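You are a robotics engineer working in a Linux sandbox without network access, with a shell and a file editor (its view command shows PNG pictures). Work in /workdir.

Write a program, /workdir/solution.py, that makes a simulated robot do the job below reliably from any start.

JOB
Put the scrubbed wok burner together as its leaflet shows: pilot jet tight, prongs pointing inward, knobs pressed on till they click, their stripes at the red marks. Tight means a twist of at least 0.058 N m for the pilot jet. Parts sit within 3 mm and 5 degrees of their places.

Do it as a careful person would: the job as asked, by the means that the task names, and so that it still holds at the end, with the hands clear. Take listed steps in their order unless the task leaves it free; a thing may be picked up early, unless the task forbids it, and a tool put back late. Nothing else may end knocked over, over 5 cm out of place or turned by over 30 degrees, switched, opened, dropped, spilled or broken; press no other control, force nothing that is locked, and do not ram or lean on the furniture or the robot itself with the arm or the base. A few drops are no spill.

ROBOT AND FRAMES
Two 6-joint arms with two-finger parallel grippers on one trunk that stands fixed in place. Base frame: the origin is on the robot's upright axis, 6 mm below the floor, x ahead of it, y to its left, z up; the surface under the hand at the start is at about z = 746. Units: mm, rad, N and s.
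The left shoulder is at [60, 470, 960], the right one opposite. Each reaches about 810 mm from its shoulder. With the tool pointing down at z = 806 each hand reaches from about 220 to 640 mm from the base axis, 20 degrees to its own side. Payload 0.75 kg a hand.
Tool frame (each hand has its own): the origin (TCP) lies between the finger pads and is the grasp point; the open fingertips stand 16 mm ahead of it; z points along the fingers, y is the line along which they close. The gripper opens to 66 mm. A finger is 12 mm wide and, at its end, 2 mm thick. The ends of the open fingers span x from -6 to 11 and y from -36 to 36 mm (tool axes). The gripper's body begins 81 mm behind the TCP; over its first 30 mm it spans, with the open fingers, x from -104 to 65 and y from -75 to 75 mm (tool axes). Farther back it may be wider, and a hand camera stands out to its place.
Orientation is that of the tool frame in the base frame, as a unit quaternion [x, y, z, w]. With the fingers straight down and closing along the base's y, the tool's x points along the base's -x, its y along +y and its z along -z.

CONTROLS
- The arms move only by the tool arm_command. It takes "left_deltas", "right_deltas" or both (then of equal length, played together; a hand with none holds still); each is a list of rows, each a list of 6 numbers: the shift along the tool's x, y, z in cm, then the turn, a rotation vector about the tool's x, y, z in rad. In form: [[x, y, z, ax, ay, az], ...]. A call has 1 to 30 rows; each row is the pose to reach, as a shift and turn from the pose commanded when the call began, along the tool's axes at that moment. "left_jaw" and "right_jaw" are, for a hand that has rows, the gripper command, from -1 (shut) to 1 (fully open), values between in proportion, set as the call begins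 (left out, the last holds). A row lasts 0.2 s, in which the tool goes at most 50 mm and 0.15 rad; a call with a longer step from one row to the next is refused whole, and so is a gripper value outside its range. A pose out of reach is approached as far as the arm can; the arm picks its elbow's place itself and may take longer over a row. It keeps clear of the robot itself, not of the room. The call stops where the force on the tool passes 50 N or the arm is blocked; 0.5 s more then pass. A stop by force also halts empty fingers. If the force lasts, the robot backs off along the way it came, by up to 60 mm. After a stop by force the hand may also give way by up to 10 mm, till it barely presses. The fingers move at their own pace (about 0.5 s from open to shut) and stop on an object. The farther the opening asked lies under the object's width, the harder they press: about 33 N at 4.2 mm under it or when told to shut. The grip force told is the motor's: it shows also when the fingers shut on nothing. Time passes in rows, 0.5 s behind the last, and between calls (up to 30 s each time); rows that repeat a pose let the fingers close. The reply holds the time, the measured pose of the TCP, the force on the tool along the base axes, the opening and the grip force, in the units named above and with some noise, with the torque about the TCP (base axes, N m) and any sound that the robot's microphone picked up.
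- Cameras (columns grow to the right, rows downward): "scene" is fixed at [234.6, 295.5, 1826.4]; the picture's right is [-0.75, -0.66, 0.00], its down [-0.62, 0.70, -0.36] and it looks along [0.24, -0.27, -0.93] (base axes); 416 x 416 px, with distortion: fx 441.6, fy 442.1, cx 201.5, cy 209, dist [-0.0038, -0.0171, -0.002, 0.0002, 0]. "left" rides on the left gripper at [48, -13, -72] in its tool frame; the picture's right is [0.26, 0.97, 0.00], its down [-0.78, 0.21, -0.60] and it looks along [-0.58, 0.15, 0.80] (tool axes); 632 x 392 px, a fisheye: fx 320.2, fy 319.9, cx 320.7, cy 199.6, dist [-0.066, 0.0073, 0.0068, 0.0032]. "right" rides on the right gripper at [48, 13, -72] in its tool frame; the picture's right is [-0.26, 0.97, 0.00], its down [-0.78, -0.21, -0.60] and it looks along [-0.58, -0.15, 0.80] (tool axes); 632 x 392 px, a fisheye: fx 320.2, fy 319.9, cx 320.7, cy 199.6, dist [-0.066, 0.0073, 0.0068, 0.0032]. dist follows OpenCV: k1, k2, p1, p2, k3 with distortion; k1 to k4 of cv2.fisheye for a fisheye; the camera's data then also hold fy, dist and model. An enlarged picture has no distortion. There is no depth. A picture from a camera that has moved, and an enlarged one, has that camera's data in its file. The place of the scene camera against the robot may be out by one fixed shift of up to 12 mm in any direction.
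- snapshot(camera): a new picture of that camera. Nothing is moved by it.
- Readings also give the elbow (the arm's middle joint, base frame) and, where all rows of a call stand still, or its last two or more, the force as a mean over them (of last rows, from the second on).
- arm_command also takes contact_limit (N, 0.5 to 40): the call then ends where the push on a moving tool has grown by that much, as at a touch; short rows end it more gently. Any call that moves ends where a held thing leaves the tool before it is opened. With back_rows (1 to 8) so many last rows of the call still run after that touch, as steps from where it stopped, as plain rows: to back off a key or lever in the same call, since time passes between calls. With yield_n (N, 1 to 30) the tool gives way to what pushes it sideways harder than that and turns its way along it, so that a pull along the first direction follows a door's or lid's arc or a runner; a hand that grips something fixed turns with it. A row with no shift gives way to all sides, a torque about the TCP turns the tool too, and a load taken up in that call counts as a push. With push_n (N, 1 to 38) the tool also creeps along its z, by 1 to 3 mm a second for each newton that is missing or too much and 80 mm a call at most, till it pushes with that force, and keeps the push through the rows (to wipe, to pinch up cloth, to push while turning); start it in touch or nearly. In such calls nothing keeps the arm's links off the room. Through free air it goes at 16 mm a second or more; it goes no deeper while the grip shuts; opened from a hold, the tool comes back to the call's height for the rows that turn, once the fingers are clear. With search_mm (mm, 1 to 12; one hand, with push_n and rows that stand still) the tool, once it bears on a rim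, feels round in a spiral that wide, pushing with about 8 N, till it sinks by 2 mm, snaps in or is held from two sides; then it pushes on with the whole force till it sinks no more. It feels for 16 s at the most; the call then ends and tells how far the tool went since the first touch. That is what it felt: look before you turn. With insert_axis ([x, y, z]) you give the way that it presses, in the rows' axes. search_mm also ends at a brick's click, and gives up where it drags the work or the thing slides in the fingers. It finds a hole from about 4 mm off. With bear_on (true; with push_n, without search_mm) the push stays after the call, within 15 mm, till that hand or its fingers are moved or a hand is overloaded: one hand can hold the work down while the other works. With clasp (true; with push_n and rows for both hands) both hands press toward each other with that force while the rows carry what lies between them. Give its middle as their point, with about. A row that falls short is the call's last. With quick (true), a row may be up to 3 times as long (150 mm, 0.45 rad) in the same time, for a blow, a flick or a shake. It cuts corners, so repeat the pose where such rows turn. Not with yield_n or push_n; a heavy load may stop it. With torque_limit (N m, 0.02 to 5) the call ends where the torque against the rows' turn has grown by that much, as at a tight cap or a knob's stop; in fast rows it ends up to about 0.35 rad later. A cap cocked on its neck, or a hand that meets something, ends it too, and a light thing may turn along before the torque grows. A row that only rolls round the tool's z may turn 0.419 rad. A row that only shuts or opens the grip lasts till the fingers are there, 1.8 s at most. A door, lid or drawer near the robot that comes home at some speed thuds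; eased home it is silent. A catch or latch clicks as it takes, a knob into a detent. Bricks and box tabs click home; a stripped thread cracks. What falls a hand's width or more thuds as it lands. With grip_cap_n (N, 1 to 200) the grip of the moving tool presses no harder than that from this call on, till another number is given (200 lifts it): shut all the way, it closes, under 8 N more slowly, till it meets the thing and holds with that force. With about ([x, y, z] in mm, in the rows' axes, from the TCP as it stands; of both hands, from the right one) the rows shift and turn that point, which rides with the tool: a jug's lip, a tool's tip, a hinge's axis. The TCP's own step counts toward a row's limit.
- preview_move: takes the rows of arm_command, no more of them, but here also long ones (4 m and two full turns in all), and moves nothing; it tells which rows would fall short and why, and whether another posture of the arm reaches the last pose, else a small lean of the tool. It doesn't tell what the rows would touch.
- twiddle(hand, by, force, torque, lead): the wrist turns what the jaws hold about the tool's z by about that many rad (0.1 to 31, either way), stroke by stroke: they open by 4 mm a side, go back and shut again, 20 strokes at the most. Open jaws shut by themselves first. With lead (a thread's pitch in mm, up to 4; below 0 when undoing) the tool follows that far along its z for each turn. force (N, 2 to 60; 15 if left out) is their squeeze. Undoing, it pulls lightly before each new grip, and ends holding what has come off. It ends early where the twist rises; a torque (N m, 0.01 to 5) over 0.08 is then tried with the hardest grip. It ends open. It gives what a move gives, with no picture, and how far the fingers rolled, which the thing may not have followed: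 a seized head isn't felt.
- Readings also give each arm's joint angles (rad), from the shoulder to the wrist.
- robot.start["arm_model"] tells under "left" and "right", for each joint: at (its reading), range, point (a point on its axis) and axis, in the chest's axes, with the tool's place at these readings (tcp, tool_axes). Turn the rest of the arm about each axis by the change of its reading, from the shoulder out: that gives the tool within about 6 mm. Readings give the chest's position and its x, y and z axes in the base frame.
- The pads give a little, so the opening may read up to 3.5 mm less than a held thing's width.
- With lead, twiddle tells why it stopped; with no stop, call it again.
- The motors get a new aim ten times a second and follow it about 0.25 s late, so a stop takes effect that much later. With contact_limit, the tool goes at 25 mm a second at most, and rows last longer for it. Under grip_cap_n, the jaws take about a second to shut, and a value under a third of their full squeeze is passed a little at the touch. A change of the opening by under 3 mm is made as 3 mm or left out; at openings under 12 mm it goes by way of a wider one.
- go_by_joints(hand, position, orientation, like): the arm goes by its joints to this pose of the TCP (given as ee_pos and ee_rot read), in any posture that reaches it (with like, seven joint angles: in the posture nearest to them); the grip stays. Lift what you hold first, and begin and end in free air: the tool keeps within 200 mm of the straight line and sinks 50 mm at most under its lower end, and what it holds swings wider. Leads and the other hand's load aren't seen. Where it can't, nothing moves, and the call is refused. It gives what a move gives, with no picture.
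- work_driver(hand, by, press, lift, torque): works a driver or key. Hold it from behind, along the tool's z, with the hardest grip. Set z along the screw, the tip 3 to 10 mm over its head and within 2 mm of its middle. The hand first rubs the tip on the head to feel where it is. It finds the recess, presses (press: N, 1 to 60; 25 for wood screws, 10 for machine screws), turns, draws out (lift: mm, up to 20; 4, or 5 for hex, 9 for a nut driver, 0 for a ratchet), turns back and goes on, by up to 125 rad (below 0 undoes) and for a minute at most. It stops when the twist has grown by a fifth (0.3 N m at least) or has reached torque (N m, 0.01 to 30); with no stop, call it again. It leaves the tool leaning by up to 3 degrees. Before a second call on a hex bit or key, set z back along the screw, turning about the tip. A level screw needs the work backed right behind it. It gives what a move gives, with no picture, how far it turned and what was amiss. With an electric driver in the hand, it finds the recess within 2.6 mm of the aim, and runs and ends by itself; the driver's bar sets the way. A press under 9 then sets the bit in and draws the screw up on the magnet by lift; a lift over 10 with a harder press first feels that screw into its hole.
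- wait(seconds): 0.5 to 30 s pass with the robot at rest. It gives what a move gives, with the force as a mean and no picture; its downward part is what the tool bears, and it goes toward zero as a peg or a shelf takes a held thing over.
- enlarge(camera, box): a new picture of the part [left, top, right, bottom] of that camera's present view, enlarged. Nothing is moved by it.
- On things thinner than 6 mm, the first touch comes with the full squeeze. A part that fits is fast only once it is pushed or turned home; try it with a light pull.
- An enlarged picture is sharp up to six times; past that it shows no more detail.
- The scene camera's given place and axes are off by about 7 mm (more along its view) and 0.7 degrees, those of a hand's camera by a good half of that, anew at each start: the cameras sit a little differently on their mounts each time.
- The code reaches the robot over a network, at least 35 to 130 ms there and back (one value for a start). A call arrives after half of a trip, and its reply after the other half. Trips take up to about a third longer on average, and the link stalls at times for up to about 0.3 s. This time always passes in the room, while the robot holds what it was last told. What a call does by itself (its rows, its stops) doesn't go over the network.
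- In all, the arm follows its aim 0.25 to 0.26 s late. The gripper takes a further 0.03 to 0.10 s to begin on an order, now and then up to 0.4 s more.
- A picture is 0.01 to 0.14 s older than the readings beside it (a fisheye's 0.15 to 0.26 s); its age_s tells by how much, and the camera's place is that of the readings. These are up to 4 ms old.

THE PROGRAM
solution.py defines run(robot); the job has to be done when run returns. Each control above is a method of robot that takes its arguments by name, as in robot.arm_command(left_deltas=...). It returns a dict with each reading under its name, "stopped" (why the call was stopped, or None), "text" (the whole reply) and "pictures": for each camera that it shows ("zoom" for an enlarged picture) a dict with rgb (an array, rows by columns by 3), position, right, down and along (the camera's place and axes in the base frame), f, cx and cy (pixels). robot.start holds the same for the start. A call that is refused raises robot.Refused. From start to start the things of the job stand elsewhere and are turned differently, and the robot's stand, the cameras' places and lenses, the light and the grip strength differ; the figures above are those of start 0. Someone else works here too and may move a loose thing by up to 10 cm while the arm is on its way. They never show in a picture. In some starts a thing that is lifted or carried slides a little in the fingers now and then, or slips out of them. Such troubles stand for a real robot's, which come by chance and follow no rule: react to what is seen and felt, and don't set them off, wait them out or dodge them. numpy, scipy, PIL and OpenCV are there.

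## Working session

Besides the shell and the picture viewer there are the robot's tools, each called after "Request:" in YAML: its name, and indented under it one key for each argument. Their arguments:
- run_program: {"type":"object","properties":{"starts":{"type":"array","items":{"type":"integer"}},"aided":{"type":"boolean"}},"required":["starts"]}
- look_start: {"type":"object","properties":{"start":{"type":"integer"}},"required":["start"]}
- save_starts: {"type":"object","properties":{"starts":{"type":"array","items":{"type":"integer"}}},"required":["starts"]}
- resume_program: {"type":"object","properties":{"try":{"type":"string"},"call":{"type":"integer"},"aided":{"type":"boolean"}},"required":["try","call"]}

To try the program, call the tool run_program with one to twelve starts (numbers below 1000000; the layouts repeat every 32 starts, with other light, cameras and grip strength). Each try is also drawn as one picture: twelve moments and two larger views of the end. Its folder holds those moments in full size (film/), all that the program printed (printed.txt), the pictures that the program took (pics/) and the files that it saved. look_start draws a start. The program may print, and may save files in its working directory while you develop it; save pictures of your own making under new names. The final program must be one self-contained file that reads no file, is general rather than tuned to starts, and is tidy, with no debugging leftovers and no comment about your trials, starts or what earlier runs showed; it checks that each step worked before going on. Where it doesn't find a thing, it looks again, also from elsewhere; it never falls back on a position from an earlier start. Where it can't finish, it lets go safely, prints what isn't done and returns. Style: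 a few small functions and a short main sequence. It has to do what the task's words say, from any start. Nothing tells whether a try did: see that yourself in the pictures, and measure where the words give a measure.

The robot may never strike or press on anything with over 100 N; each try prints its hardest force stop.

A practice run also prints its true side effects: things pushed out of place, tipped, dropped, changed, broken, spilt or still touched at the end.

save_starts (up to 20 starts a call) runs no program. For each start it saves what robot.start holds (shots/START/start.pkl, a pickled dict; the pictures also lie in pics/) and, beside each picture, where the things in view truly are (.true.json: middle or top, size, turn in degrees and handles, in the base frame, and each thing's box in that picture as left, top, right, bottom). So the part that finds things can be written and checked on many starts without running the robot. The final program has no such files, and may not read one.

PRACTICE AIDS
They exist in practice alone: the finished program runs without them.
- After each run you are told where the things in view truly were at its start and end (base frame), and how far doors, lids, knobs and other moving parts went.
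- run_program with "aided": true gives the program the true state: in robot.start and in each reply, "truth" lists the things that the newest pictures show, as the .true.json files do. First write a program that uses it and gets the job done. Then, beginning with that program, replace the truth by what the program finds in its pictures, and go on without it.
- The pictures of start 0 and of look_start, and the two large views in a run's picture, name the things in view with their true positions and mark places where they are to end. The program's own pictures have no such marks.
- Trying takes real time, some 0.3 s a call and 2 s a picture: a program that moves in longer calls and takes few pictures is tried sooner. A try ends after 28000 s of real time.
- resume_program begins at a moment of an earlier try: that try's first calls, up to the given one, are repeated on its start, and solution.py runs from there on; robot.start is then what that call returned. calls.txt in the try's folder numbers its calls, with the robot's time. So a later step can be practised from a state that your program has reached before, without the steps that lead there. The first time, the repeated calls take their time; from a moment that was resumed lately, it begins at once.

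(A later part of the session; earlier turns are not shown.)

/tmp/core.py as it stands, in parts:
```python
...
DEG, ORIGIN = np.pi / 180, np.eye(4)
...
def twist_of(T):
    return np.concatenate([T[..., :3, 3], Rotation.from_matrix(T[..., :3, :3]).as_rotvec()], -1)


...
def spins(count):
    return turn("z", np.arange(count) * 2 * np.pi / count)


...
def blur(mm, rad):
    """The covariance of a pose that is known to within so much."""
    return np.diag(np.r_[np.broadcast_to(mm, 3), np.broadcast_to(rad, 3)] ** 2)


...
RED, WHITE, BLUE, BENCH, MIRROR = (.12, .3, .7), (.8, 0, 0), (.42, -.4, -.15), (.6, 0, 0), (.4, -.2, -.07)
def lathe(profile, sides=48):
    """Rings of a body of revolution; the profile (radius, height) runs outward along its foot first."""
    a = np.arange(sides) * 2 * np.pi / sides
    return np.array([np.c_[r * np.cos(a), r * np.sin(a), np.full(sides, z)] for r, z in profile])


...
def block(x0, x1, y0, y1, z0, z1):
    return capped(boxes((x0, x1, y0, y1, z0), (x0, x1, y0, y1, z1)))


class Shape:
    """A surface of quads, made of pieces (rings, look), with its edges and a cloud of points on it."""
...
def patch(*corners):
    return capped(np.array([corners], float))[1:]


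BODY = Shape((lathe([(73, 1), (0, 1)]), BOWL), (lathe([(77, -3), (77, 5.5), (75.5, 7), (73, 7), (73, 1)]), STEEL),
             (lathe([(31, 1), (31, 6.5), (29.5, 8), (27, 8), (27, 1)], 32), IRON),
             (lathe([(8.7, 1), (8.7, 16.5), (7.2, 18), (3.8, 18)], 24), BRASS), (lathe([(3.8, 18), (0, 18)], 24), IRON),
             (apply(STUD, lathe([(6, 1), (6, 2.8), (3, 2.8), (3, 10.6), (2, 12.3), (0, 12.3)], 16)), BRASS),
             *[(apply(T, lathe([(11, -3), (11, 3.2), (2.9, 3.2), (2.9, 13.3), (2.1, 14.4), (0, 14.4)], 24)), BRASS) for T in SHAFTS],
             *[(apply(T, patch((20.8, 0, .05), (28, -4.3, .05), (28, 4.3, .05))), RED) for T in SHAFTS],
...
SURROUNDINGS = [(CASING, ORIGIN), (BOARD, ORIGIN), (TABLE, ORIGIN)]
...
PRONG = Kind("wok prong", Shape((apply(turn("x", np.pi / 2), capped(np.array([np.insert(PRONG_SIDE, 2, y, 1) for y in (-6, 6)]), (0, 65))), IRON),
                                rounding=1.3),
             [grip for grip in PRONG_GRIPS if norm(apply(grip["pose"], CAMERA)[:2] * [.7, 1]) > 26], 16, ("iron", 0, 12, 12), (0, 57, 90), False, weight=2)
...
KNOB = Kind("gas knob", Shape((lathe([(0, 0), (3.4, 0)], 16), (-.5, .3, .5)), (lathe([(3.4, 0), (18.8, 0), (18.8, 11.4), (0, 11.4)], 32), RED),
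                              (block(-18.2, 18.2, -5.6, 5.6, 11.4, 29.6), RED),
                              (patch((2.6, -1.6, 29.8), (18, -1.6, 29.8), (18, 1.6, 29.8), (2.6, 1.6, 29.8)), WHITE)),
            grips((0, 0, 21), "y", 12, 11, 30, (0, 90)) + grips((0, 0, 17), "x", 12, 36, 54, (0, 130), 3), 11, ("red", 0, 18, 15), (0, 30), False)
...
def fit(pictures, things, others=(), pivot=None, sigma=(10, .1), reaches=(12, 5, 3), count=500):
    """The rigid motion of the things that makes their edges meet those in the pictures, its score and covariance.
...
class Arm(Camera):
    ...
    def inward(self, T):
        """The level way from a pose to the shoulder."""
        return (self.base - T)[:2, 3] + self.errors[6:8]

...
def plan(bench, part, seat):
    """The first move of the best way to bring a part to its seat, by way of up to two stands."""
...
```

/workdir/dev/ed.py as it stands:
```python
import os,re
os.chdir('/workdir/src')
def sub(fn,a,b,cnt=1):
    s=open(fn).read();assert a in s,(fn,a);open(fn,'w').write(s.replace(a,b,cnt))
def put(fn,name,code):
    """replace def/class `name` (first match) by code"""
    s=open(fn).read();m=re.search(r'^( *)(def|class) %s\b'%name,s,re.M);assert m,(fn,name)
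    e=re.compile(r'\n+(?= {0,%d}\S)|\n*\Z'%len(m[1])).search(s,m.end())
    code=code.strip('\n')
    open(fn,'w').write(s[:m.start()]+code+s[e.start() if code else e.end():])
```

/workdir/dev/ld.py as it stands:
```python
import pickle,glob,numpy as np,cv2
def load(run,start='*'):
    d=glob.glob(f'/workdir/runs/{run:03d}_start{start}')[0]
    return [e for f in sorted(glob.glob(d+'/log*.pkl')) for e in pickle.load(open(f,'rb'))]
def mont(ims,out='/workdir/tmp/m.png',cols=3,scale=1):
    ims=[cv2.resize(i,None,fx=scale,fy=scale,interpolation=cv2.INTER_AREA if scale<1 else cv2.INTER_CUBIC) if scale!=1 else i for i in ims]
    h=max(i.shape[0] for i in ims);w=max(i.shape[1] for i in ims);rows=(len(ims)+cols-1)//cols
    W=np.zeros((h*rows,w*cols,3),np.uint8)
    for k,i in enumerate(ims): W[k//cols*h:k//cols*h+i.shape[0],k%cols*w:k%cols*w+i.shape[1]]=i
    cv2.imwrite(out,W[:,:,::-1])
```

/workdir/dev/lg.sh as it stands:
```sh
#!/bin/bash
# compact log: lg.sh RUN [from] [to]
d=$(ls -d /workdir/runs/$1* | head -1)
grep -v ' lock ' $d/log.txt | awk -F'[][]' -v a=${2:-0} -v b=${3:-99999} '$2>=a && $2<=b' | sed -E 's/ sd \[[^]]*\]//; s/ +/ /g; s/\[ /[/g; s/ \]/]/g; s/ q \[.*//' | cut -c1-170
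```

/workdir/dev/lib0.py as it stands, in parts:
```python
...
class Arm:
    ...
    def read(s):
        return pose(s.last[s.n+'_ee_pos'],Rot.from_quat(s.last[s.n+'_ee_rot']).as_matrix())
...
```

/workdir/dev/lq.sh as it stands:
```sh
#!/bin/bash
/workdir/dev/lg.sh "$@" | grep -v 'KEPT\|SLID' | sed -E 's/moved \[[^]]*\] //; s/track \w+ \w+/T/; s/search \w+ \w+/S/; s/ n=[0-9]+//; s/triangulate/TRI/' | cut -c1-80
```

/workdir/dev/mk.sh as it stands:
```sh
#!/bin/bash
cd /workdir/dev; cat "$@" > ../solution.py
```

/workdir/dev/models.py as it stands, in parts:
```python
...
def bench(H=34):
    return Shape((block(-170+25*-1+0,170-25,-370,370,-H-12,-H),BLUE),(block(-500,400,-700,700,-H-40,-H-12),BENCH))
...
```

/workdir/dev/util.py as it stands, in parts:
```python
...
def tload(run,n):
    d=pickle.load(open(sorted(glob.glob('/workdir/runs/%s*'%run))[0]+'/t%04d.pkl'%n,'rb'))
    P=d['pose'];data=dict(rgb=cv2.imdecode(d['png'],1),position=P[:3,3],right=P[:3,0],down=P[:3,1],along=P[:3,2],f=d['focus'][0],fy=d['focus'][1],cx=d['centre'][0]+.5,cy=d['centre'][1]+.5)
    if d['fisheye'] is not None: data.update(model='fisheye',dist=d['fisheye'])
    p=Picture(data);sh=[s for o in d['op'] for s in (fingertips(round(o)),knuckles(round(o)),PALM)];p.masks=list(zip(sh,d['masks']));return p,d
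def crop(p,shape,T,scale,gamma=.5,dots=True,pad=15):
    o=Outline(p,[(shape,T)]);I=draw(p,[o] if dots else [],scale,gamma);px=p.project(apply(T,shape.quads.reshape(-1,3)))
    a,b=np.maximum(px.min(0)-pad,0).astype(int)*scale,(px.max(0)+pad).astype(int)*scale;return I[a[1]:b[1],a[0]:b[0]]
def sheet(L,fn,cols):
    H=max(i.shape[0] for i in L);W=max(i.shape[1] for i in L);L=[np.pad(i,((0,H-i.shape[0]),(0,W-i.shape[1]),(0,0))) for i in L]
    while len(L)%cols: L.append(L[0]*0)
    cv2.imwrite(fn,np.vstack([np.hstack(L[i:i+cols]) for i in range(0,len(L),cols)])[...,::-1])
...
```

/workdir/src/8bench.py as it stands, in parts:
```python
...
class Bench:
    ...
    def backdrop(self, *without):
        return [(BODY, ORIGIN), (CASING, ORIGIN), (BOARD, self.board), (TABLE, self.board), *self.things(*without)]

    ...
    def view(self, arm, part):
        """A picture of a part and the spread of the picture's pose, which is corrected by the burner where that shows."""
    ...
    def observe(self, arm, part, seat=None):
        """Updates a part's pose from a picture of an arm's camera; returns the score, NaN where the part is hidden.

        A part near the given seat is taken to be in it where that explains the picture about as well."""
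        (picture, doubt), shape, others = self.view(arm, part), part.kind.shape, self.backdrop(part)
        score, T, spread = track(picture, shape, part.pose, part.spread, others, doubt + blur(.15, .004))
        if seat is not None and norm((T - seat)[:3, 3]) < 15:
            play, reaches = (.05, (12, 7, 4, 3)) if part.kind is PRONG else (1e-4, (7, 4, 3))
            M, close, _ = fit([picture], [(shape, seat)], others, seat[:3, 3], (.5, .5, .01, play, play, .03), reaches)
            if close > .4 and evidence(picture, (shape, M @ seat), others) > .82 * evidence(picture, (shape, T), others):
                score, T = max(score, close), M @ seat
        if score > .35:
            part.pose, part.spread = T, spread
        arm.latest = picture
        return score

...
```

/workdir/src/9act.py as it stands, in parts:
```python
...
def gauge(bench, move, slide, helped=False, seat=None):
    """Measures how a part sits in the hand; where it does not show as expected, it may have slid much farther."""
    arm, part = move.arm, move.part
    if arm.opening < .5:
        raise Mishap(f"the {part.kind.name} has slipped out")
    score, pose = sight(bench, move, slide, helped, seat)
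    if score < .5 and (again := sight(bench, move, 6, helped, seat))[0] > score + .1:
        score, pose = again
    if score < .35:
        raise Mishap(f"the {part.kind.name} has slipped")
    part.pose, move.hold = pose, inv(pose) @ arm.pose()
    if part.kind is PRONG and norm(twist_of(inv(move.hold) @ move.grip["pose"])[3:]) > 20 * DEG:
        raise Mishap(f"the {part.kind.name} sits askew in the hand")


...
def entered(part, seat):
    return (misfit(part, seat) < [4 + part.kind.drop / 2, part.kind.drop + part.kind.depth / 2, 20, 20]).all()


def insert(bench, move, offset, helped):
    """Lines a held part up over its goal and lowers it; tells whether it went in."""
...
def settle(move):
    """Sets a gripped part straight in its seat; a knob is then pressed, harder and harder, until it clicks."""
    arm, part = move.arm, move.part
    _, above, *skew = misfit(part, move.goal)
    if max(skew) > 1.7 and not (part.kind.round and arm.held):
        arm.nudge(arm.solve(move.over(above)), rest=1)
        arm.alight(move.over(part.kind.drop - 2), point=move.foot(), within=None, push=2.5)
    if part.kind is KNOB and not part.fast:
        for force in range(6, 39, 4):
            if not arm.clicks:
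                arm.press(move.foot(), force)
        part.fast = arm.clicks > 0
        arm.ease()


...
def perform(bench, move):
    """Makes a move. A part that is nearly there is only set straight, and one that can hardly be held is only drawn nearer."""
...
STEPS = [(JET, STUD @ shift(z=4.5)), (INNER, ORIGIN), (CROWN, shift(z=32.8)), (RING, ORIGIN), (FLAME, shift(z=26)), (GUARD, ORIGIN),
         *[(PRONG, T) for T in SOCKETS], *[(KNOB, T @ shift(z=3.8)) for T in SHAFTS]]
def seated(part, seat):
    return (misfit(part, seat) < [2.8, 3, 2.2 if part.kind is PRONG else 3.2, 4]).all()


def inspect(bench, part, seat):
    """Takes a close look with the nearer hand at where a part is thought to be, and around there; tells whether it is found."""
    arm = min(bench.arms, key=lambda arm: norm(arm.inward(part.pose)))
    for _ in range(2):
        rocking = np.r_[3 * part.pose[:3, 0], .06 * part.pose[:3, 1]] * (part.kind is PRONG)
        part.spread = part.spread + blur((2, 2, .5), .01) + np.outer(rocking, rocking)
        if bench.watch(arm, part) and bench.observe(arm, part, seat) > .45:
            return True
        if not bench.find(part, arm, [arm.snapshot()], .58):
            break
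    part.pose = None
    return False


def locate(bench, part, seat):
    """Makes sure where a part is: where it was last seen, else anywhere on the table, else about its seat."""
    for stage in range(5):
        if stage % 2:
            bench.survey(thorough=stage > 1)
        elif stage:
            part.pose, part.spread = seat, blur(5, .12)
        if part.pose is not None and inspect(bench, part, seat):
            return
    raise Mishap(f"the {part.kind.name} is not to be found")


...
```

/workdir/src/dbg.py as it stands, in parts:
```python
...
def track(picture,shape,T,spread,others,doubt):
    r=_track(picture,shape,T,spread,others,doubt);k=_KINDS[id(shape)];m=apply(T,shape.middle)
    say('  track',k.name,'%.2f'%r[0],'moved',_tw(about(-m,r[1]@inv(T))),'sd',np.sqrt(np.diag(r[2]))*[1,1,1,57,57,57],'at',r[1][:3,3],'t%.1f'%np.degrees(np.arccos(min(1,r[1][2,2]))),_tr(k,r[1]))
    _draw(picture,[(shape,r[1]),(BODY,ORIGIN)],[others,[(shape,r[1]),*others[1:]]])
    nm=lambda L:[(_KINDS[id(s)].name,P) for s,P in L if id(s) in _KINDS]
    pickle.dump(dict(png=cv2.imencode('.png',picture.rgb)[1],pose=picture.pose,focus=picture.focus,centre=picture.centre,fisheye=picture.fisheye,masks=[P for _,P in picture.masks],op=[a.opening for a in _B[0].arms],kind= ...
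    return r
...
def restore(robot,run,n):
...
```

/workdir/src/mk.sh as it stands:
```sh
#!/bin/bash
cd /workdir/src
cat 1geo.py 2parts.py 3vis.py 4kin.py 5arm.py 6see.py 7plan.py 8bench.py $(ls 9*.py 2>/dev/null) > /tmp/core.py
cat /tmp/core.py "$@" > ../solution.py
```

```bash
cd /workdir; python3 dev/br.py 043 | sed -E 's/\?{4,}/?../g'
```

```text
30: |J@56 R95d> drag L50u+ T15 |I@253 R10u> !longer_there@264? R10u> L45u+ |C@367 R25u> L40u+ |R@438 R40u# drag R20u> L25u+ |F@546 R40u+ |G@587 L30u+ |P@633 L45u=+ drag |P@713 L10d>+ R55u=+ |P@820 L35d=+ |P@884 L10d+ |K@941 R20u> L10u+* |K@1019 R15u--+* |C@1093 |F@1098 |P@1099 |P@1104 |P@1107 |P@1112 end@1115
33: |J@55 R70u !longer_there@65? R95d> R55u+ T19 |I@285 R40u+ |C@337 R35u+ |R@372 R25u+ |F@419 R35u+ |G@452 L25u+ |P@498 L40d=+ |P@557 L5d>-+ R45u=+ |P@684 L30d=+ |P@738 L10d+ |K@794 R10u> L10u+* |K@878 R5u+* |C@931 |F@936 |P@937 |P@940 |P@943 |P@946 end@949
34: |J@55 R90u#> R55u+ T3 T12 |I@249 R30u+ |C@296 R30u+ |R@345 R25u+ |F@392 R30u+ |G@443 L30u+ |P@493 L45u=+ |P@547 L15d>+ R35d=+ |P@676 L40d=+ |P@737 L15d-+ |K@809 R10u> L10u+* |K@906 R130u=> R80u=> R10u+* |C@1017 |F@1020 |P@1021 |P@1024 |P@1029 |P@1032 end@1035
36: |J@81 R95d> R55u+ T16 |I@262 R45u+ |C@308 R40u+ |R@348 R40u# drag R25u !the_hand@396 R25u+ |F@448 R35u+ |G@498 L15u+ |P@542 L35d=+ |P@601 L50d---+ |P@706 L25d=+ |P@761 L5d+ |K@816 R10u> L5u+* |K@903 R40u> R5u--+* |C@1012 |F@1017 |P@1018 |P@1021 |P@1026 |P@1029 end@1032
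37: |J@55 R70u+ T15 |I@198 R45u+ |C@242 R35u+ |R@282 R25u+ |F@335 R35u+ |G@371 L15u+ |P@416 L30d=+ |P@466 L50d+ |P@528 L30d=+ |P@586 L5d+ |K@643 R10u> !longer_there@652? R5u> L10u+* |K@747 R5d+* |C@791 |F@794 |P@795 |P@796 |P@799 |P@802 end@803
38: |J@56 drag drag R65u+ T15 |I@239 R10u> L35u+ |C@315 R40u> L35u+ |R@398 R25u> L25u+ |F@502 R10u> L30u+ |G@581 L20u+ |P@623 L45u=+ |P@676 L10d>+ L60d---+ |P@837 L30d=+ |P@889 L10d+ |K@945 L40u-+* |K@1004 R30u+* |C@1048 |F@1053 |P@1054 |P@1057 |P@1060 |P@1063 end@1066
39: |J@56 drag R70u+ T16 |I@233 drag R10u> L25u+ |C@340 R20u> L25u+ |R@438 R45u# drag R25u> L20u !!stopped_in_row_11_left_hand_th !was_stopped@548? L20u+ |F@607 R40u+ |G@646 L10u+ |P@700 L25d=+ |P@755 L45d+ |P@810 L25d=+ |P@864 L0d+ |K@921 R10u> L10u+* |K@1002 R15u+* |C@1049 |F@1054 |P@1055 |P@1060 |P@1065 |P@1068 end@1071
40: |J@56 R65u--+ T16 |I@229 drag drag R10u> drag L35u+ |C@378 R40u+ |R@431 R40u# drag R20u> L25u+ |F@557 R35u+ |G@601 L30u+ |P@652 L45u=+ |P@714 L15d>+ R50u=+ |P@860 L40d=+ |P@925 L15d+ |K@993 R10u> L10u--+* |K@1111 R10d+* |C@1151 |F@1156 |P@1157 |P@1162 |P@1165 |P@1168 end@1171
42: |J@59 R50d+ T17 |I@212 L40u+ |C@280 R10u> L20u+ |R@353 R45u# drag R15u> L15u+ |F@464 R10u> L15u+ |G@541 L10u+ |P@583 L30d=+ |P@631 L40u+ |P@684 L20d=+ |P@744 L0d+ |K@804? R10u> L10u-+* |K@905 R10u> L5u*+ |C@983 |F@986 |P@987 |P@990 L45d L40d+ |P@1090 |P@1093 end@1096
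45: |J@63 drag R50u+ T14 |I@228 R50u+ |C@269 R40u+ |R@307 R40u# drag R15u> L25u+ |F@413 R35u+ |G@454 L30u+ |P@503 L45u=+ |P@554 L15d>+ R50d=+ |P@678 L40d=-+ |P@758 L15d+ |K@820 R10u> L10u+* |K@897 R90d=> R10u+ !!stopped_in_row_2_right_hand_th !was_stopped@979 R10u+ R10u !!stopped_in_row_2_right_hand_th !was_stopped@1082 R10u R10u R10u R10u !!stopped_in_row_2_right_hand_th !was_stopped@1210 R10u R10u R10u R10u R10u !!stopped_in_row_2_right_hand_th !was_stopped@1377 end@1382
52: |J@60 R35u !grip_missed@77 R40u+??? L95u> L55u--+ T15 |I@344 R35u+ |C@397 R35u+ |R@439 R25u+ |F@490 R30u+ |G@533 L20u+ |P@577 L35d=+ |P@627 L50d+ |P@680 L30d=+ |P@743 L5d--+ |K@829 R10u> L10u+* |K@910 R45u+* |C@956 |F@959 |P@960 |P@965 |P@968 |P@971 end@974
61: |J@66 R55u-+ T15 |I@225 R20u> L15u+ |C@329 R25u> L15u+ |R@404 R45u#> drag R25u> L10u+ |F@521 R10u> L10u+ |G@590 L10u+ |P@632 L20d=+ |P@683 L35d+ |P@739 L15d=+ |P@791 L0d !!stopped_in_row_3_left_hand_the !was_stopped@809 L0d+ L0d L0d L0d |K@959 R10u> L10u+* |K@1036 R10u> L10u+* |C@1113 |F@1116 |P@1119 |P@1122 |P@1125 |P@1128 end@1131
```

```bash
cd /workdir; grep -n 'gas knob' runs/043_start45/log.txt | head -4 | cut -c1-150; dev/lq.sh 043_start45 897 1000 | grep -v 'lock\|lower\|jaws' | head -50; ls runs/043_start45/o09[0-6]*.jpg | tr '\n' ' ' | sed 's/runs.043_start45.//g'
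```

```text
9:[22]   search gas knob 0.89 [-145.5 -235.3  -44.5] t0 truth[-0.5  0.7 -0.4] t0
10:[23]   search gas knob 0.83 [-213.4 -341.   -35.4] t122 truth[-0.6  0.4  0.4] t122
479:[820] STEP gas knob
480:[823]   track gas knob 0.87 moved [-0.5 -0.2 -0.2  0.8 -0.5  0.6] sd [0.8 1.  1.5 0.9 1.1 1.3] at [-120.  -223.6  -44.7] t0.8 truth[ 0.6 -0.5 -0.2
[897] T 0.86 at [-130.9 50.1 4.1] t0.5 truth[-0.6 -1.1 0.] t0
[897] seated True [0.1 0. 0. 0.7]
[897] STEP gas knob
[900] T 0.88 at [-184.9 -331.3 -35.4] t121.8 truth[0.2 -1.1 0.2] t122
[900] seated False [286.4 -39.2 121.8 96.5]
[900] pick gas knob right slant 90 down w 36 op 65.9 cost 17.6 stand [-260. -240
[903] T 0.78 at [-184.4 -330.5 -36.9] t122.4 truth[-0.4 -1.6 1.9] t122
[914] carry gas knob right slant 90 down w 36 op 36.8 cost 17.6 stand [-260. -24
[916] T 0.71 at [-184.2 -329.9 -22.4] t122.5 truth[-0.6 -1.5 2.4] t122
[920] T 0.73 at [-257.1 -239.2 -11.6] t35.8 truth[-0.4 -1.7 2.6] t35
[933] T 0.66 at [-262.5 -235.6 -58.] t6.8 truth[-2.1 -0.6 1.2] t0
[933] seated False [227.5 -61.8 6.8 131.4]
[936] T 0.62 at [-262.9 -235.7 -58.] t2.9 truth[-1.2 -1.4 1.1] t0
[936] seated False [227.8 -61.8 2.9 127.2]
[936] pick gas knob right slant 10 up w 11 op 65.9 cost -0.2 last [-131. -50. 3.
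[939] T 0.61 at [-263.3 -236.4 -58.1] t3.5 truth[-0.9 -0.5 1.3] t0
[948] carry gas knob right slant 10 up w 11 op 11.2 cost -0.2 last [-131. -50. 3
[950] T 0.60 at [-260.9 -237.4 -43.8] t0.7 truth[0.1 -1.2 1.9] t0
[956] T 0.63 at [-132.1 -51.4 47.2] t1.0 truth[-0.4 -0.9 -0.1] t1
[958] T 0.63 at [-131. -49.2 24.9] t0.4 truth[-0.5 -0.9 -0.8] t0
[965] feel True F 0.8 [-131.3 -50.3 8.7]
[969] T 0.62 at [-130.7 -50.1 6.3] t0.5 truth[-0.7 -1.1 -0.2] t1
[969] insert True [0.3 2.5 0.5 0.3]
[970] press 6 F [4.1, 3.4, 12.0] 11.1 [-130.6 -50.2 6.2]
[971] press 10 F [2.4, 3.2, 15.1] 14.2 [-130.5 -50.5 5.7]
[972] press 14 F [2.1, 1.7, 19.9] 19.0 [-130.5 -50.5 5.5]
[973] press 18 F [2.9, 4.0, 25.0] 24.1 [-130. -50.3 5.2]
[974] press 22 F [0.0, 1.2, 29.6] 28.7 [-130.1 -50.7 4.6]
[975] press 26 F [4.1, 5.3, 35.0] 34.1 [-129.6 -50. 4.2]
[976] press 30 F [2.7, 4.5, 41.3] 40.4 [-129.4 -49.9 4.1]
[977] press 34 F [3.1, 3.8, 47.0] 46.1 [-129.3 -49.8 4.]
[978] !! stopped in row 2 (right hand): the force on the tool passed its limit a
[979] MISHAP the right arm was stopped
[1000] T 0.70 at [-259.9 -81. -57.] t3.2 truth[-1. -1.6 0.1] t0
[1000] seated False [132.6 -60.8 3.2 156.]
[1000] pick gas knob right slant 10 up w 11 op 65.9 cost -0.2 last [-131. -50. 3
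o0900.jpg o0903.jpg o0916.jpg o0920.jpg o0933.jpg o0936.jpg o0939.jpg o0950.jpg o0956.jpg o0958.jpg o0969.jpg 
```

```bash
cd /workdir/dev; cat > kn.py <<'E'
from util import *
L=[]
for n in (900,903,920,933,936,939,956,969):
    p,d=tload('043_start45',n);I=crop(p,KNOB.shape,d['result'][1],3,.7);L.append(cv2.resize(I,None,fx=380/max(I.shape),fy=380/max(I.shape)))
sheet(L,'/workdir/tmp/b.png',4)
E
OMP_NUM_THREADS=1 python3 kn.py
```

```text
(no output)
```

View /workdir/tmp/b.png

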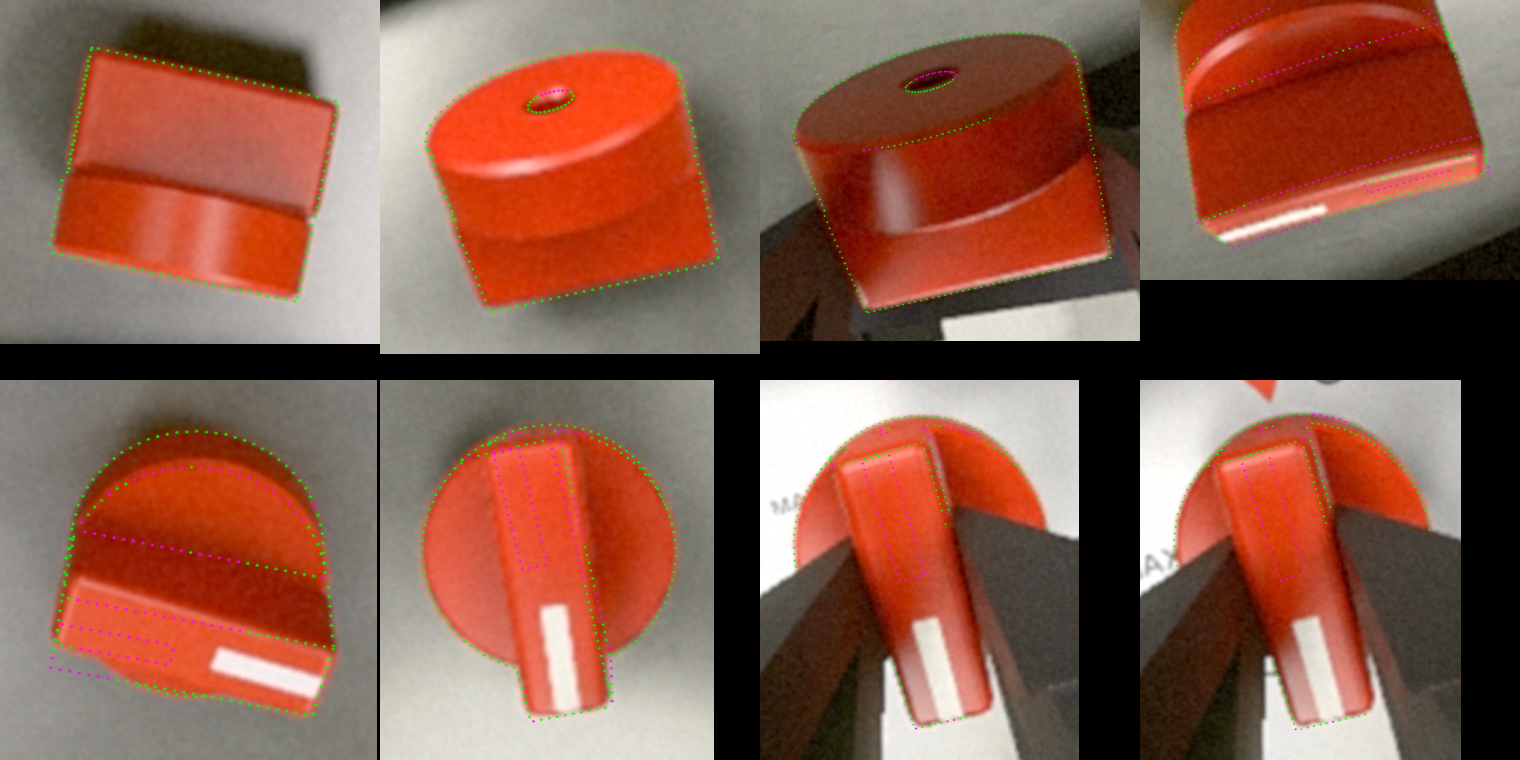

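```bash
cd /workdir; for s in 36 37 40 61 38; do echo == $s; awk '/STEP/{st=$3" "$4} /track (flame ring|gas knob|burner ring)/{t=$0} /seated.*True/ && st~/flame ring|knob|burner ring/{print st, $0; sub(/.* at /,"",t); print "      ",t}' runs/043_start$s/log.txt | sed -E 's/ +/ /g; s/seated n=0 True//' | paste - - ; done; dev/lq.sh 043_start36 870 903 | grep -v lock
```

```text
== 36
burner ring [448]  [0.9 0. 0. 0. ]	 [ 0.9 -2.6 -0.4] t4.8 truth[ 0.6 0.9 -0.1] t0
flame ring [498]  [0.2 0. 0. 0. ]	 [ 0.1 -0.1 26.2] t1.0 truth[ 0.4 -0.1 -0.2] t0
gas knob [903]  [0.7 0. 0. 2.8]	 [-130.3 49.8 4. ] t0.6 truth[-1. 1.1 0.1] t0
gas knob [1012]  [0.2 0. 0. 0.5]	 [-131. -50.1 4.2] t0.1 truth[-0.8 1.1 -0.1] t0
flame ring [1018]  [1.8 0. 0. 0. ]	 [-0.9 1.1 26.1] t0.2 truth[ 0.4 -1.5 -0.1] t0
== 37
burner ring [335]  [1.2 0. 0. 0. ]	 [ 0.5 -1.3 -0.1] t0.2 truth[-0.1 -0.4 0.6] t0
flame ring [371]  [2.1 0. 0. 0. ]	 [ 0.9 -1.9 26.2] t2.2 truth[-0.3 -0.4 -0.2] t0
gas knob [747]  [0.1 0. 0. 0.8]	 [-130.7 50.1 4.1] t0.6 truth[ 0. -0.1 0. ] t0
gas knob [791]  [1.1 0. 0. 1.5]	 [-130.1 -49.9 4.4] t0.7 truth[-1.2 1. -0.3] t0
flame ring [795]  [1.8 0. 0. 0. ]	 [ 0.3 -1.7 26.2] t0.3 truth[ 0.2 -0.9 -0.2] t0
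== 40
burner ring [557]  [1.3 0. 0. 0. ]	 [ 0.9 0.8 -1.4] t0.1 truth[-1.3 0.7 1.9] t0
flame ring [601]  [2.5 0. 0. 0. ]	 [ 0.4 2.3 26.5] t1.1 truth[ 0.2 0.2 -0.5] t0
gas knob [1111]  [0.4 0. 0. 0.1]	 [-130.9 50.4 4.3] t0.4 truth[ 0.2 -0.4 -0.2] t0
gas knob [1151]  [1. 0. 0. 0.5]	 [-130.1 -50. 4.1] t0.7 truth[-1.1 0.1 -0. ] t0
flame ring [1157]  [2.6 0. 0. 0. ]	 [ 0.4 2.7 26.2] t0.2 truth[ 0.1 -0.3 -0.2] t0
== 61
burner ring [521]  [0.4 0. 0. 0. ]	 [-0.1 -0.5 0.3] t0.2 truth[0.7 0.6 0.2] t0
flame ring [590]  [0.2 0. 0. 0. ]	 [-0.2 0.2 26.2] t0.4 truth[-0.2 0.1 -0.2] t0
gas knob [1036]  [0.2 0. 0. 0.8]	 [-130.8 50.2 3.9] t0.3 truth[ 0. -0.1 0.2] t0
gas knob [1113]  [0.1 0. 0. 2.2]	 [-130.9 -49.9 4.4] t0.4 truth[-0.4 -0.5 -0.3] t0
flame ring [1119]  [1.2 0. 0. 0. ]	 [ 1.1 -0.2 26.3] t0.3 truth[-0.5 0.3 -0.3] t0
== 38
burner ring [502]  [1. 0. 0. 0.]	 [-0.3 -0.9 0.6] t0.2 truth[ 0.1 -0.6 -0.1] t0
flame ring [581]  [0.9 0. 0. 0. ]	 [-0.9 -0.3 26.2] t0.6 truth[ 0.5 -0.2 -0.2] t0
gas knob [1004]  [0.1 0. 0. 1.4]	 [-131. 50.1 3.9] t0.3 truth[0.6 0.3 0.2] t0
gas knob [1048]  [0.3 0. 0. 1.9]	 [-131.1 -50. 4.4] t0.8 truth[ 0.7 1. -0.3] t0
flame ring [1054]  [0.7 0. 0. 0. ]	 [-0.7 -0.2 26.3] t0.1 truth[ 0.3 -0.3 -0.3] t0
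[872] lower False F 1.0/0.9 [-0.4 0.8 -0.4] [0. 0.1 -0.]
[874] jaws 0 10.7 32.3
[874] carry gas knob left slant 5 up w 11 op 10.7 cost -0.1 last [-131. 50. 3.8]
[876] T 0.81 at [-258.5 -77. -41.7] t0.7 truth[-0.3 1.6 -0.2] t0
[879] T 0.79 at [-131. 50.3 47.4] t1.3 truth[-0.2 0.4 -1.3] t1
[881] T 0.79 at [-129. 48.6 28.9] t0.8 truth[-0.1 0.4 -1.8] t1
[886] lower False F 0.3/0.1 [-0.1 0.6 -0.5] [0.4 0.2 -0.1]
[889] feel True F 1.1 [-130.5 49.7 7.7]
[890] lower True F 3.9/0.1 [0.8 -0.4 5.8] [0.2 0.1 -0.5]
[892] T 0.79 at [-130.4 49.6 6.5] t0.8 truth[-0.8 0.6 -1.4] t2
[892] insert True [0.7 2.7 0.8 1.2]
[893] press 6 F [3.6, -3.0, 12.0] 11.9 [-130.4 49.6 6.2]
[894] press 10 F [-0.1, 0.4, 13.6] 13.5 [-130.4 49.6 6.2]
[895] press 14 F [-0.1, 1.1, 18.3] 18.2 [-130.3 49.6 5.8]
[896] press 18 F [2.4, -1.1, 22.7] 22.6 [-130.3 49.7 5.7]
[897] press 22 F [-1.8, 1.3, 25.7] 25.6 [-130.2 49.8 5.7]
[898] !! None ['heard: snap']
[898] press 26 F [-2.5, 2.7, 28.3] 28.2 [-130. 49.7 5.1]
[901] jaws 20.9 21.0 0.2
[903] T 0.83 at [-130.3 49.8 4.] t0.6 truth[-1. 1.1 0.1] t0
[903] seated True [0.7 0. 0. 2.8]
[903] STEP gas knob
```

```bash
cd /workdir; dev/lq.sh 043_start61 805 960 | grep -v 'lock\|jaws' | cut -c1-75 | awk '!/lower/' | head -60; echo; dev/lq.sh 043_start42 990 1090 | grep -v 'lock\|jaws\|lower' | cut -c1-75 | head -14
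```

```text
[807] carry wok prong left slant 0 down w 12 op 11.5 cost 0.1 last [-71.4 7
[808] !! stopped in row 3 (left hand): the held thing left the tool; the co
[809] MISHAP the left arm was stopped
[818] T 0.57 at [-152.3 333.2 -15.6] t4.7 truth[9.9 2.4 -29.7] t11
[818] seated False [274. -15.6 4.7 45.8]
[818] pick wok prong left slant 0 down w 12 op 65.9 cost -0.0 last [-71.4 7
[821] T 0.51 at [-148.8 334.4 -20.1] t5.2 truth[5.4 0.7 -24.7] t11
[832] carry wok prong left slant 0 up w 12 op 11.5 cost -0.0 last [-71.4 71
[834] T 0.60 at [-151.2 334.5 -3.9] t10.0 truth[5.4 -0.9 -22.4] t8
[837] T 0.29 at [-72.1 71.8 74.6] t1.9 truth[5.9 -7.5 -22.1] t2
[840] T 0.42 at [-65.6 63.8 74.1] t1.7 truth[0.8 -0.4 -22.4] t2
[840] TRI [-65.6 63.8 74.1] t1.7 truth[0.8 -0.4 -22.4] t2
[841] T 0.45 at [-83.9 84.5 75.5] t15.7 truth[17.4 -9.9 -18.1] t2
[844] T 0.83 at [-66.5 61.5 55.3] t1.3 truth[3.8 3.9 -3.4] t2
[844] TRI [-66.2 61.7 54.9] t1.1 truth[3.4 3.6 -3.1] t2
[846] T 0.55 at [-69.4 75.5 52.2] t1.9 truth[1.2 -1. -2.3] t3
[849] T 0.90 at [-68.7 74.9 49.6] t2.3 truth[0.1 0.6 0.7] t3
[849] TRI [-68.4 75. 49.4] t2.5 truth[-0.2 0.5 0.9] t3
[859] feel True F 0.6 [-71.8 71.6 10.9]
[865] T 0.55 at [-76.1 73.9 -0.6] t4.4 truth[1.6 -2.3 2.] t1
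[868] T 0.73 at [-72.4 69.8 0.1] t2.0 truth[0.4 1.2 0.3] t1
[868] TRI [-71.5 70.7 0.3] t1.3 truth[0. 0.7 0.] t1
[868] insert True [0.7 0.3 1.1 2.1]
[877] T 0.66 at [-71.7 72.1 0.9] t2.2 truth[-0.2 -0.9 -0.2] t3
[877] seated True [0.3 0. 2.2 3.4]
[882] T 0.78 at [-71.2 72.3 0.1] t2.7 truth[-0.8 -0.8 0.8] t3
[882] seated False [0.7 0. 2.7 2.7]
[882] pick wok prong left slant 0 down w 12 op 65.5 cost -0.0 last [-71.4 7
[885] T 0.67 at [-71.7 71.9 -0.] t2.6 truth[-0.4 -0.5 0.9] t3
[905] T 0.66 at [-71.8 72.2 1.2] t2.8 truth[0.2 -1.1 -1.3] t3
[905] seated False [0.4 0. 2.6 0.3]
[908] T 0.77 at [-70.9 72.4 0.3] t3.3 truth[-0.7 -0.8 -0.2] t3
[908] seated False [0.8 0. 3.4 0.2]
[908] pick wok prong left slant 0 down w 12 op 65.9 cost -0.0 last [-71.4 7
[911] T 0.65 at [-71.3 72. 0.1] t3.1 truth[-0.3 -0.5 -0.1] t3
[925] T 0.68 at [-72.9 72.7 2.6] t6.1 truth[0.4 -1.1 -1.5] t7
[925] seated False [0.4 0. 5.4 0.3]
[928] T 0.76 at [-71.5 72.8 0.5] t6.5 truth[-0.9 -0.8 0.7] t7
[928] seated False [1.2 0. 6.5 0.2]
[928] pick wok prong left slant 0 down w 12 op 65.9 cost -0.1 last [-71.4 7
[931] T 0.65 at [-71.9 72.1 0.5] t6.3 truth[-0.6 -0.3 0.7] t7
[956] T 0.66 at [-71.8 71.7 -0.2] t0.3 truth[0.1 -0.7 0.2] t0
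[956] seated True [0.3 -0. 0.6 0.1]
[959] T 0.77 at [-71.9 71.1 0.1] t0.2 truth[-0.2 0.2 -0.] t0
[959] seated True [0.2 -0. 0.3 0.4]
[959] STEP gas knob

[990] T 0.72 at [-70.8 70.9 -0.1] t0.9 truth[-0.2 0.6 -0.1] t0
[990] seated True [0.4 -0. 0.5 0.1]
[990] STEP wok prong
[993] T 0.77 at [74.6 -69.5 0.6] t0.0 truth[-3.4 -1.5 -0.6] t0
[993] seated False [0.4 0. 2.8 1.4]
[993] pick wok prong left slant 45 down w 12 op 66.1 cost 6.9 last [71.4 -7
[996] T 0.65 at [68.6 -68.6 1.2] t2.8 truth[0.7 -2.2 -1.8] t0
[1025] T 0.64 at [74.9 -69.5 0.5] t6.4 truth[-2.4 -1.5 0.7] t7
[1025] seated False [4. 0.5 6.4 0.4]
[1028] T 0.73 at [75.2 -68.8 0.9] t6.3 truth[-2.8 -2.1 0.3] t7
[1028] seated False [4.6 0.9 6.3 0.1]
[1028] pick wok prong left slant 40 down w 12 op 65.7 cost 7.8 last [71.4 -
[1031] T 0.63 at [75. -69.6 0.5] t6.7 truth[-2.5 -1.6 0.8] t7
[1054] carry wok prong left slant 40 down w 12 op 11.4 cost 7.8 last [71.4 
```

```bash
cd /workdir; cat > /tmp/e.py <<'E'
import sys;sys.path.insert(0,'/workdir/dev')
from ed import *
sub('8bench.py','''        A part near the given seat is taken to be in it where that explains the picture about as well."""
        (picture, doubt), shape, others = self.view(arm, part), part.kind.shape, self.backdrop(part)
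        score, T, spread = track(picture, shape, part.pose, part.spread, others, doubt + blur(.15, .004))
''','''        A knob may show its stripe at the other end. A part near the given seat is in it where that explains the picture about as well."""
        (picture, doubt), shape, others = self.view(arm, part), part.kind.shape, self.backdrop(part)
        ways = [track(picture, shape, part.pose @ R, part.spread, others, doubt + blur(.15, .004)) for R in spins(1 + (part.kind is KNOB))]
        score, T, spread = ways[-1] if ways[-1][0] > ways[0][0] + .08 else ways[0]
''')
sub('9act.py','''    if part.kind is PRONG and norm(twist_of(inv(move.hold) @ move.grip["pose"])[3:]) > 20 * DEG:''','''    if not part.kind.round and norm(twist_of(inv(move.hold) @ move.grip["pose"])[3:]) > (20 if part.kind is PRONG else 45) * DEG:''')
sub('9act.py','''            if not arm.clicks:
''','''            if not arm.clicks and arm.support - arm.idle < 37:
''')
sub('9act.py','''def inspect(bench, part, seat):
    """Takes a close look with the nearer hand at where a part is thought to be, and around there; tells whether it is found."""
    arm = min(bench.arms, key=lambda arm: norm(arm.inward(part.pose)))
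''','''def inspect(bench, part, seat, choose=min):
    """Takes a close look, by choice with the nearer hand, at where a part is thought to be, and around there; tells whether it is found."""
    arm = choose(bench.arms, key=lambda arm: norm(arm.inward(part.pose)))
''')
sub('9act.py','''    locate(bench, part, seat)
    if seated''','''    locate(bench, part, seat)
    if entered(part, seat) and not seated(part, seat) and not inspect(bench, part, seat, max):
        locate(bench, part, seat)
    if seated''')
E
python3 /tmp/e.py; ls runs/043_start36/k* runs/043_start45/k0[89]*; cat > src/x14.py <<'E'
def main(robot):
    b=restore(robot,'043_start36',903)
    kind,seat=STEPS[-2];p=[p for p in b.parts if p.kind is KNOB and p.seat is not None][0];p.seat=None
    for _ in range(2):
        inspect(b,p,seat);seated(p,seat);inspect(b,p,seat,max);seated(p,seat)
        if not _: m=plan(b,p,seat);perform(b,m)
    for p in b.parts[:4]:
        for c in (min,max): inspect(b,p,p.seat,c);seated(p,p.seat)
E
src/mk.sh dbg.py x14.py
```

```text
runs/043_start36/k0081.pkl
runs/043_start36/k0262.pkl
runs/043_start36/k0308.pkl
runs/043_start36/k0348.pkl
runs/043_start36/k0396.pkl
runs/043_start36/k0448.pkl
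runs/043_start36/k0498.pkl
runs/043_start36/k0542.pkl
runs/043_start36/k0601.pkl
runs/043_start36/k0706.pkl
runs/043_start36/k0761.pkl
runs/043_start36/k0816.pkl
runs/043_start36/k0903.pkl
runs/043_start36/k1012.pkl
runs/043_start36/k1017.pkl
runs/043_start36/k1018.pkl
runs/043_start36/k1021.pkl
runs/043_start36/k1026.pkl
runs/043_start36/k1029.pkl
runs/043_start36/k1032.pkl
runs/043_start45/k0820.pkl
runs/043_start45/k0897.pkl
runs/043_start45/k0979.pkl
```

Request:
resume_program:
  try: "043_start36"
  call: 903
  aided: true

```text
start 36: the program ran to its end; ended at 1422 s after 71 calls; force stops 0; side effects: none; picture: runs/044_start36/film.png
truly, at the start (base frame, mm): inner burner middle [494.0, -130.0, 765.0], turned -92.0 degrees; flame crown middle [605.0, -128.0, 756.0], turned 160.0 degrees; burner ring middle [714.0, -322.0, 758.0], turned -139.0 degrees; flame ring middle [500.0, -255.0, 753.0], turned -92.0 degrees; wind guard middle [563.0, 264.0, 768.0], turned 92.0 degrees; wok prong middle [438.0, 372.0, 786.0], turned -92.0 degrees; wok prong middle [436.0, 320.0, 786.0], turned -92.0 degrees; wok prong middle [434.0, 268.0, 786.0], turned -92.0 degrees; wok prong middle [433.0, 216.0, 786.0], turned -92.0 degrees; pilot jet middle [349.0, -160.0, 740.0], turned 85.0 degrees; gas knob middle [402.0, -197.0, 760.0], turned -92.0 degrees; gas knob middle [354.0, -261.0, 755.0], turned -101.0 degrees; wok burner body middle [537.0, 34.0, 776.0], turned -92.0 degrees; burner board middle [544.0, 33.0, 746.0], turned -92.0 degrees
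truly, at the end (base frame, mm): inner burner middle [553.0, 35.0, 810.0], turned -154.0 degrees; flame crown middle [554.0, 36.0, 833.0], turned 139.0 degrees; burner ring middle [554.0, 33.0, 806.0], turned -37.0 degrees; flame ring middle [553.0, 34.0, 824.0], turned -169.0 degrees; wind guard middle [553.0, 33.0, 813.0], turned -22.0 degrees; wok prong middle [492.0, -23.0, 831.0], turned -48.0 degrees; wok prong middle [610.0, -27.0, 831.0], turned 41.0 degrees; wok prong middle [496.0, 96.0, 831.0], turned -139.0 degrees; wok prong middle [614.0, 90.0, 831.0], turned 132.0 degrees; pilot jet middle [489.0, 37.0, 813.0], turned -151.0 degrees; gas knob middle [424.0, 90.0, 809.0], turned -89.0 degrees; gas knob middle [353.0, -261.0, 755.0], turned -104.0 degrees; wok burner body middle [536.0, 35.0, 776.0], turned -92.0 degrees; burner board middle [544.0, 33.0, 746.0], turned -92.0 degrees; wok burner leaflet middle [818.0, 24.0, 865.0], turned -92.0 degrees
real 1554 s
```

```bash
cd /workdir; dev/lq.sh 044_start36 900 1000 | grep -v 'lock\|jaws' | cut -c1-75
```

```text
[906] T 0.85 at [-130.2 50.8 3.8] t1.1 truth[-0.8 0.2 0.3] t0
[906] T 0.71 at [-130.2 50.8 3.7] t1.1 truth[-0.9 0.2 0.4] t0
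[906] seated True [1.1 -0. 0. 1.8]
[911] T 0.83 at [-130.4 50.4 3.8] t1.0 truth[-0.7 0.8 0.3] t0
[911] T 0.73 at [-130.5 50.4 3.7] t1.1 truth[-0.7 0.8 0.4] t0
[911] seated True [0.5 0. 0. 3.9]
[911] pick gas knob left slant 10 up w 11 op 65.9 cost -0.2 last [-131. 50.
[916] T 0.84 at [-130.8 50.3 4.] t0.5 truth[-0.5 0.8 0.1] t0
[916] T 0.69 at [-130.8 50.3 4.] t0.7 truth[-0.4 0.9 0.1] t0
[924] lower False F 0.9/1.0 [-0.9 0.4 -1.3] [-0.1 0.4 0.1]
[930] lower True F 4.5/1.9 [0.2 -0.1 2.1] [-0.5 0.3 1.9]
[937] T 0.84 at [-130.7 50.4 3.7] t0.5 truth[-0.7 0.5 0.4] t0
[937] T 0.71 at [-130.7 50.4 3.6] t0.7 truth[-0.7 0.5 0.5] t0
[937] seated True [0.7 -0. 0. 2.2]
[942] T 0.82 at [-129.9 50.3 3.3] t1.3 truth[-1.2 1. 0.8] t0
[942] T 0.72 at [-130. 50.3 3.2] t1.0 truth[-1.2 1. 1.] t0
[942] seated False [0.9 -0. 0. 4.2]
[945] T 0.75 at [71.5 71.3 0.3] t0.8 truth[-0.1 -0.9 -0.1] t0
[945] seated True [0.2 0. 0.8 0.2]
[948] T 0.68 at [71.8 71.3 -0.] t0.2 truth[-0.8 -1.3 0.1] t0
[948] seated True [0.4 0. 0.1 0.4]
[953] T 0.76 at [-71.2 71.8 0.] t0.3 truth[-0.4 0.7 0.] t0
[953] seated True [0.1 -0. 0.2 1.4]
[958] T 0.67 at [-71.6 70.8 -0.2] t0.3 truth[-0.4 1.3 0.3] t0
[958] seated True [0.2 -0. 1.2 0.8]
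[961] T 0.72 at [71.7 -71.1 -0.] t0.7 truth[-0.7 -0.2 -0.1] t0
[961] seated True [0.3 0. 0.6 2.1]
[964] T 0.73 at [72.3 -71.1 0.2] t0.3 truth[-1.4 -0.6 -0.3] t0
[964] seated True [0.7 0. 0.4 0.9]
[969] T 0.73 at [-70.1 -72.4 -0.2] t0.2 truth[-2. 0.6 0.3] t0
[969] seated True [0.5 -0. 0.3 1.4]
[974] T 0.75 at [-71.2 -71.7 -0.2] t0.4 truth[-0.6 0.1 0.1] t0
[974] seated True [0.1 0. 0.7 0.6]
```

```bash
cd /workdir/dev; cat > kn.py <<'E'
from util import *
TR={30:(.7,-1.3),37:(1.3,-2.7),33:(.4,-.6),34:(1.5,-1.5),36:(3.3,-.7),38:(.3,-1.7),39:(1.1,-.9),40:(1.2,-.8),42:(.2,1.2),52:(1,1),61:(1.3,3.3)}
def mk(r=0,w=5.6,l=18.2,h=29.6,s0=2.6,s1=18,sw=1.6):
    return Shape((lathe([(0, 0), (3.4, 0)], 16), (-.5, .3, .5)), (lathe([(3.4, 0), (18.8, 0), (18.8, 11.4), (0, 11.4)], 32), RED),
      (block(-l, l, -w, w, 11.4, h), RED),(patch((s0, -sw, h+.2), (s1, -sw, h+.2), (s1, sw, h+.2), (s0, sw, h+.2)), WHITE),rounding=r)
V=[mk(),mk(w=5.9),mk(w=6.2),mk(w=5.3)]
yaw=lambda T:np.degrees(np.arctan2(T[1,0],T[0,0]))
A=[];L=[]
for s,tr in TR.items():
    txt=open('/workdir/runs/043_start%d/log.txt'%s).read()
    for k,seg in enumerate(txt.split('STEP gas knob')[1:]):
        seg=seg.split('STEP')[0];ns=[int(n) for n in re.findall(r'\[(\d+)\] +track gas',seg)][-2:];side=1 if re.findall(r'carry gas knob (\w+)',seg)[-1]=='left' else -1
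        row=[tr[k]]
        for n in ns:
            p,d=tload('043_start%d'%s,n);row.append(yaw(d['result'][1]))
        oth=[(BODY,ORIGIN),*SURROUNDINGS]
        sc=[]
        for sh in V:
            M,c,_=fit([p],[(sh,d['result'][1])],oth,sigma=(3,.1),reaches=(5,4,3));row.append(yaw(M@d['result'][1]));sc.append(c)
        A.append(np.r_[np.array(row)*side,sc])
        if s in(36,37) : I=crop(p,KNOB.shape,d['result'][1],3,.7);L.append(cv2.resize(I,None,fx=450/max(I.shape),fy=450/max(I.shape)))
A=np.array(A);print(A[:,:3].T);print(A.mean(0));print((A[:,:7]-A[:,:1]).std(0))
sheet(L,'/workdir/tmp/b.png',4)
E
OMP_NUM_THREADS=1 python3 kn.py
```

```text
[[ 0.7   1.3   1.3   2.7   0.4   0.6   1.5   1.5   3.3   0.7   0.3   1.7   1.1   0.9   1.2   0.8   0.2   1.2   1.   -1.    1.3   3.3 ]
 [ 0.22 -0.12 -0.11  0.21 -0.02  0.1   0.25  0.3  -1.24  0.57 -0.14  0.5   0.39  0.01  0.32 -0.08 -0.22  0.25  0.43  0.17  0.03  0.44]
 [ 0.62  0.43  0.87  0.91  0.24  0.22  0.99  0.72  2.12  0.44  1.39  1.81  1.25  0.13  0.13  0.1  -0.11  0.4   0.33  0.16  0.79  1.97]]
[1.18 0.1  0.72 0.81 0.79 0.97 0.9  0.86 0.84 0.81 0.87]
[0.   1.09 0.67 0.7  0.8  1.   0.67]
```

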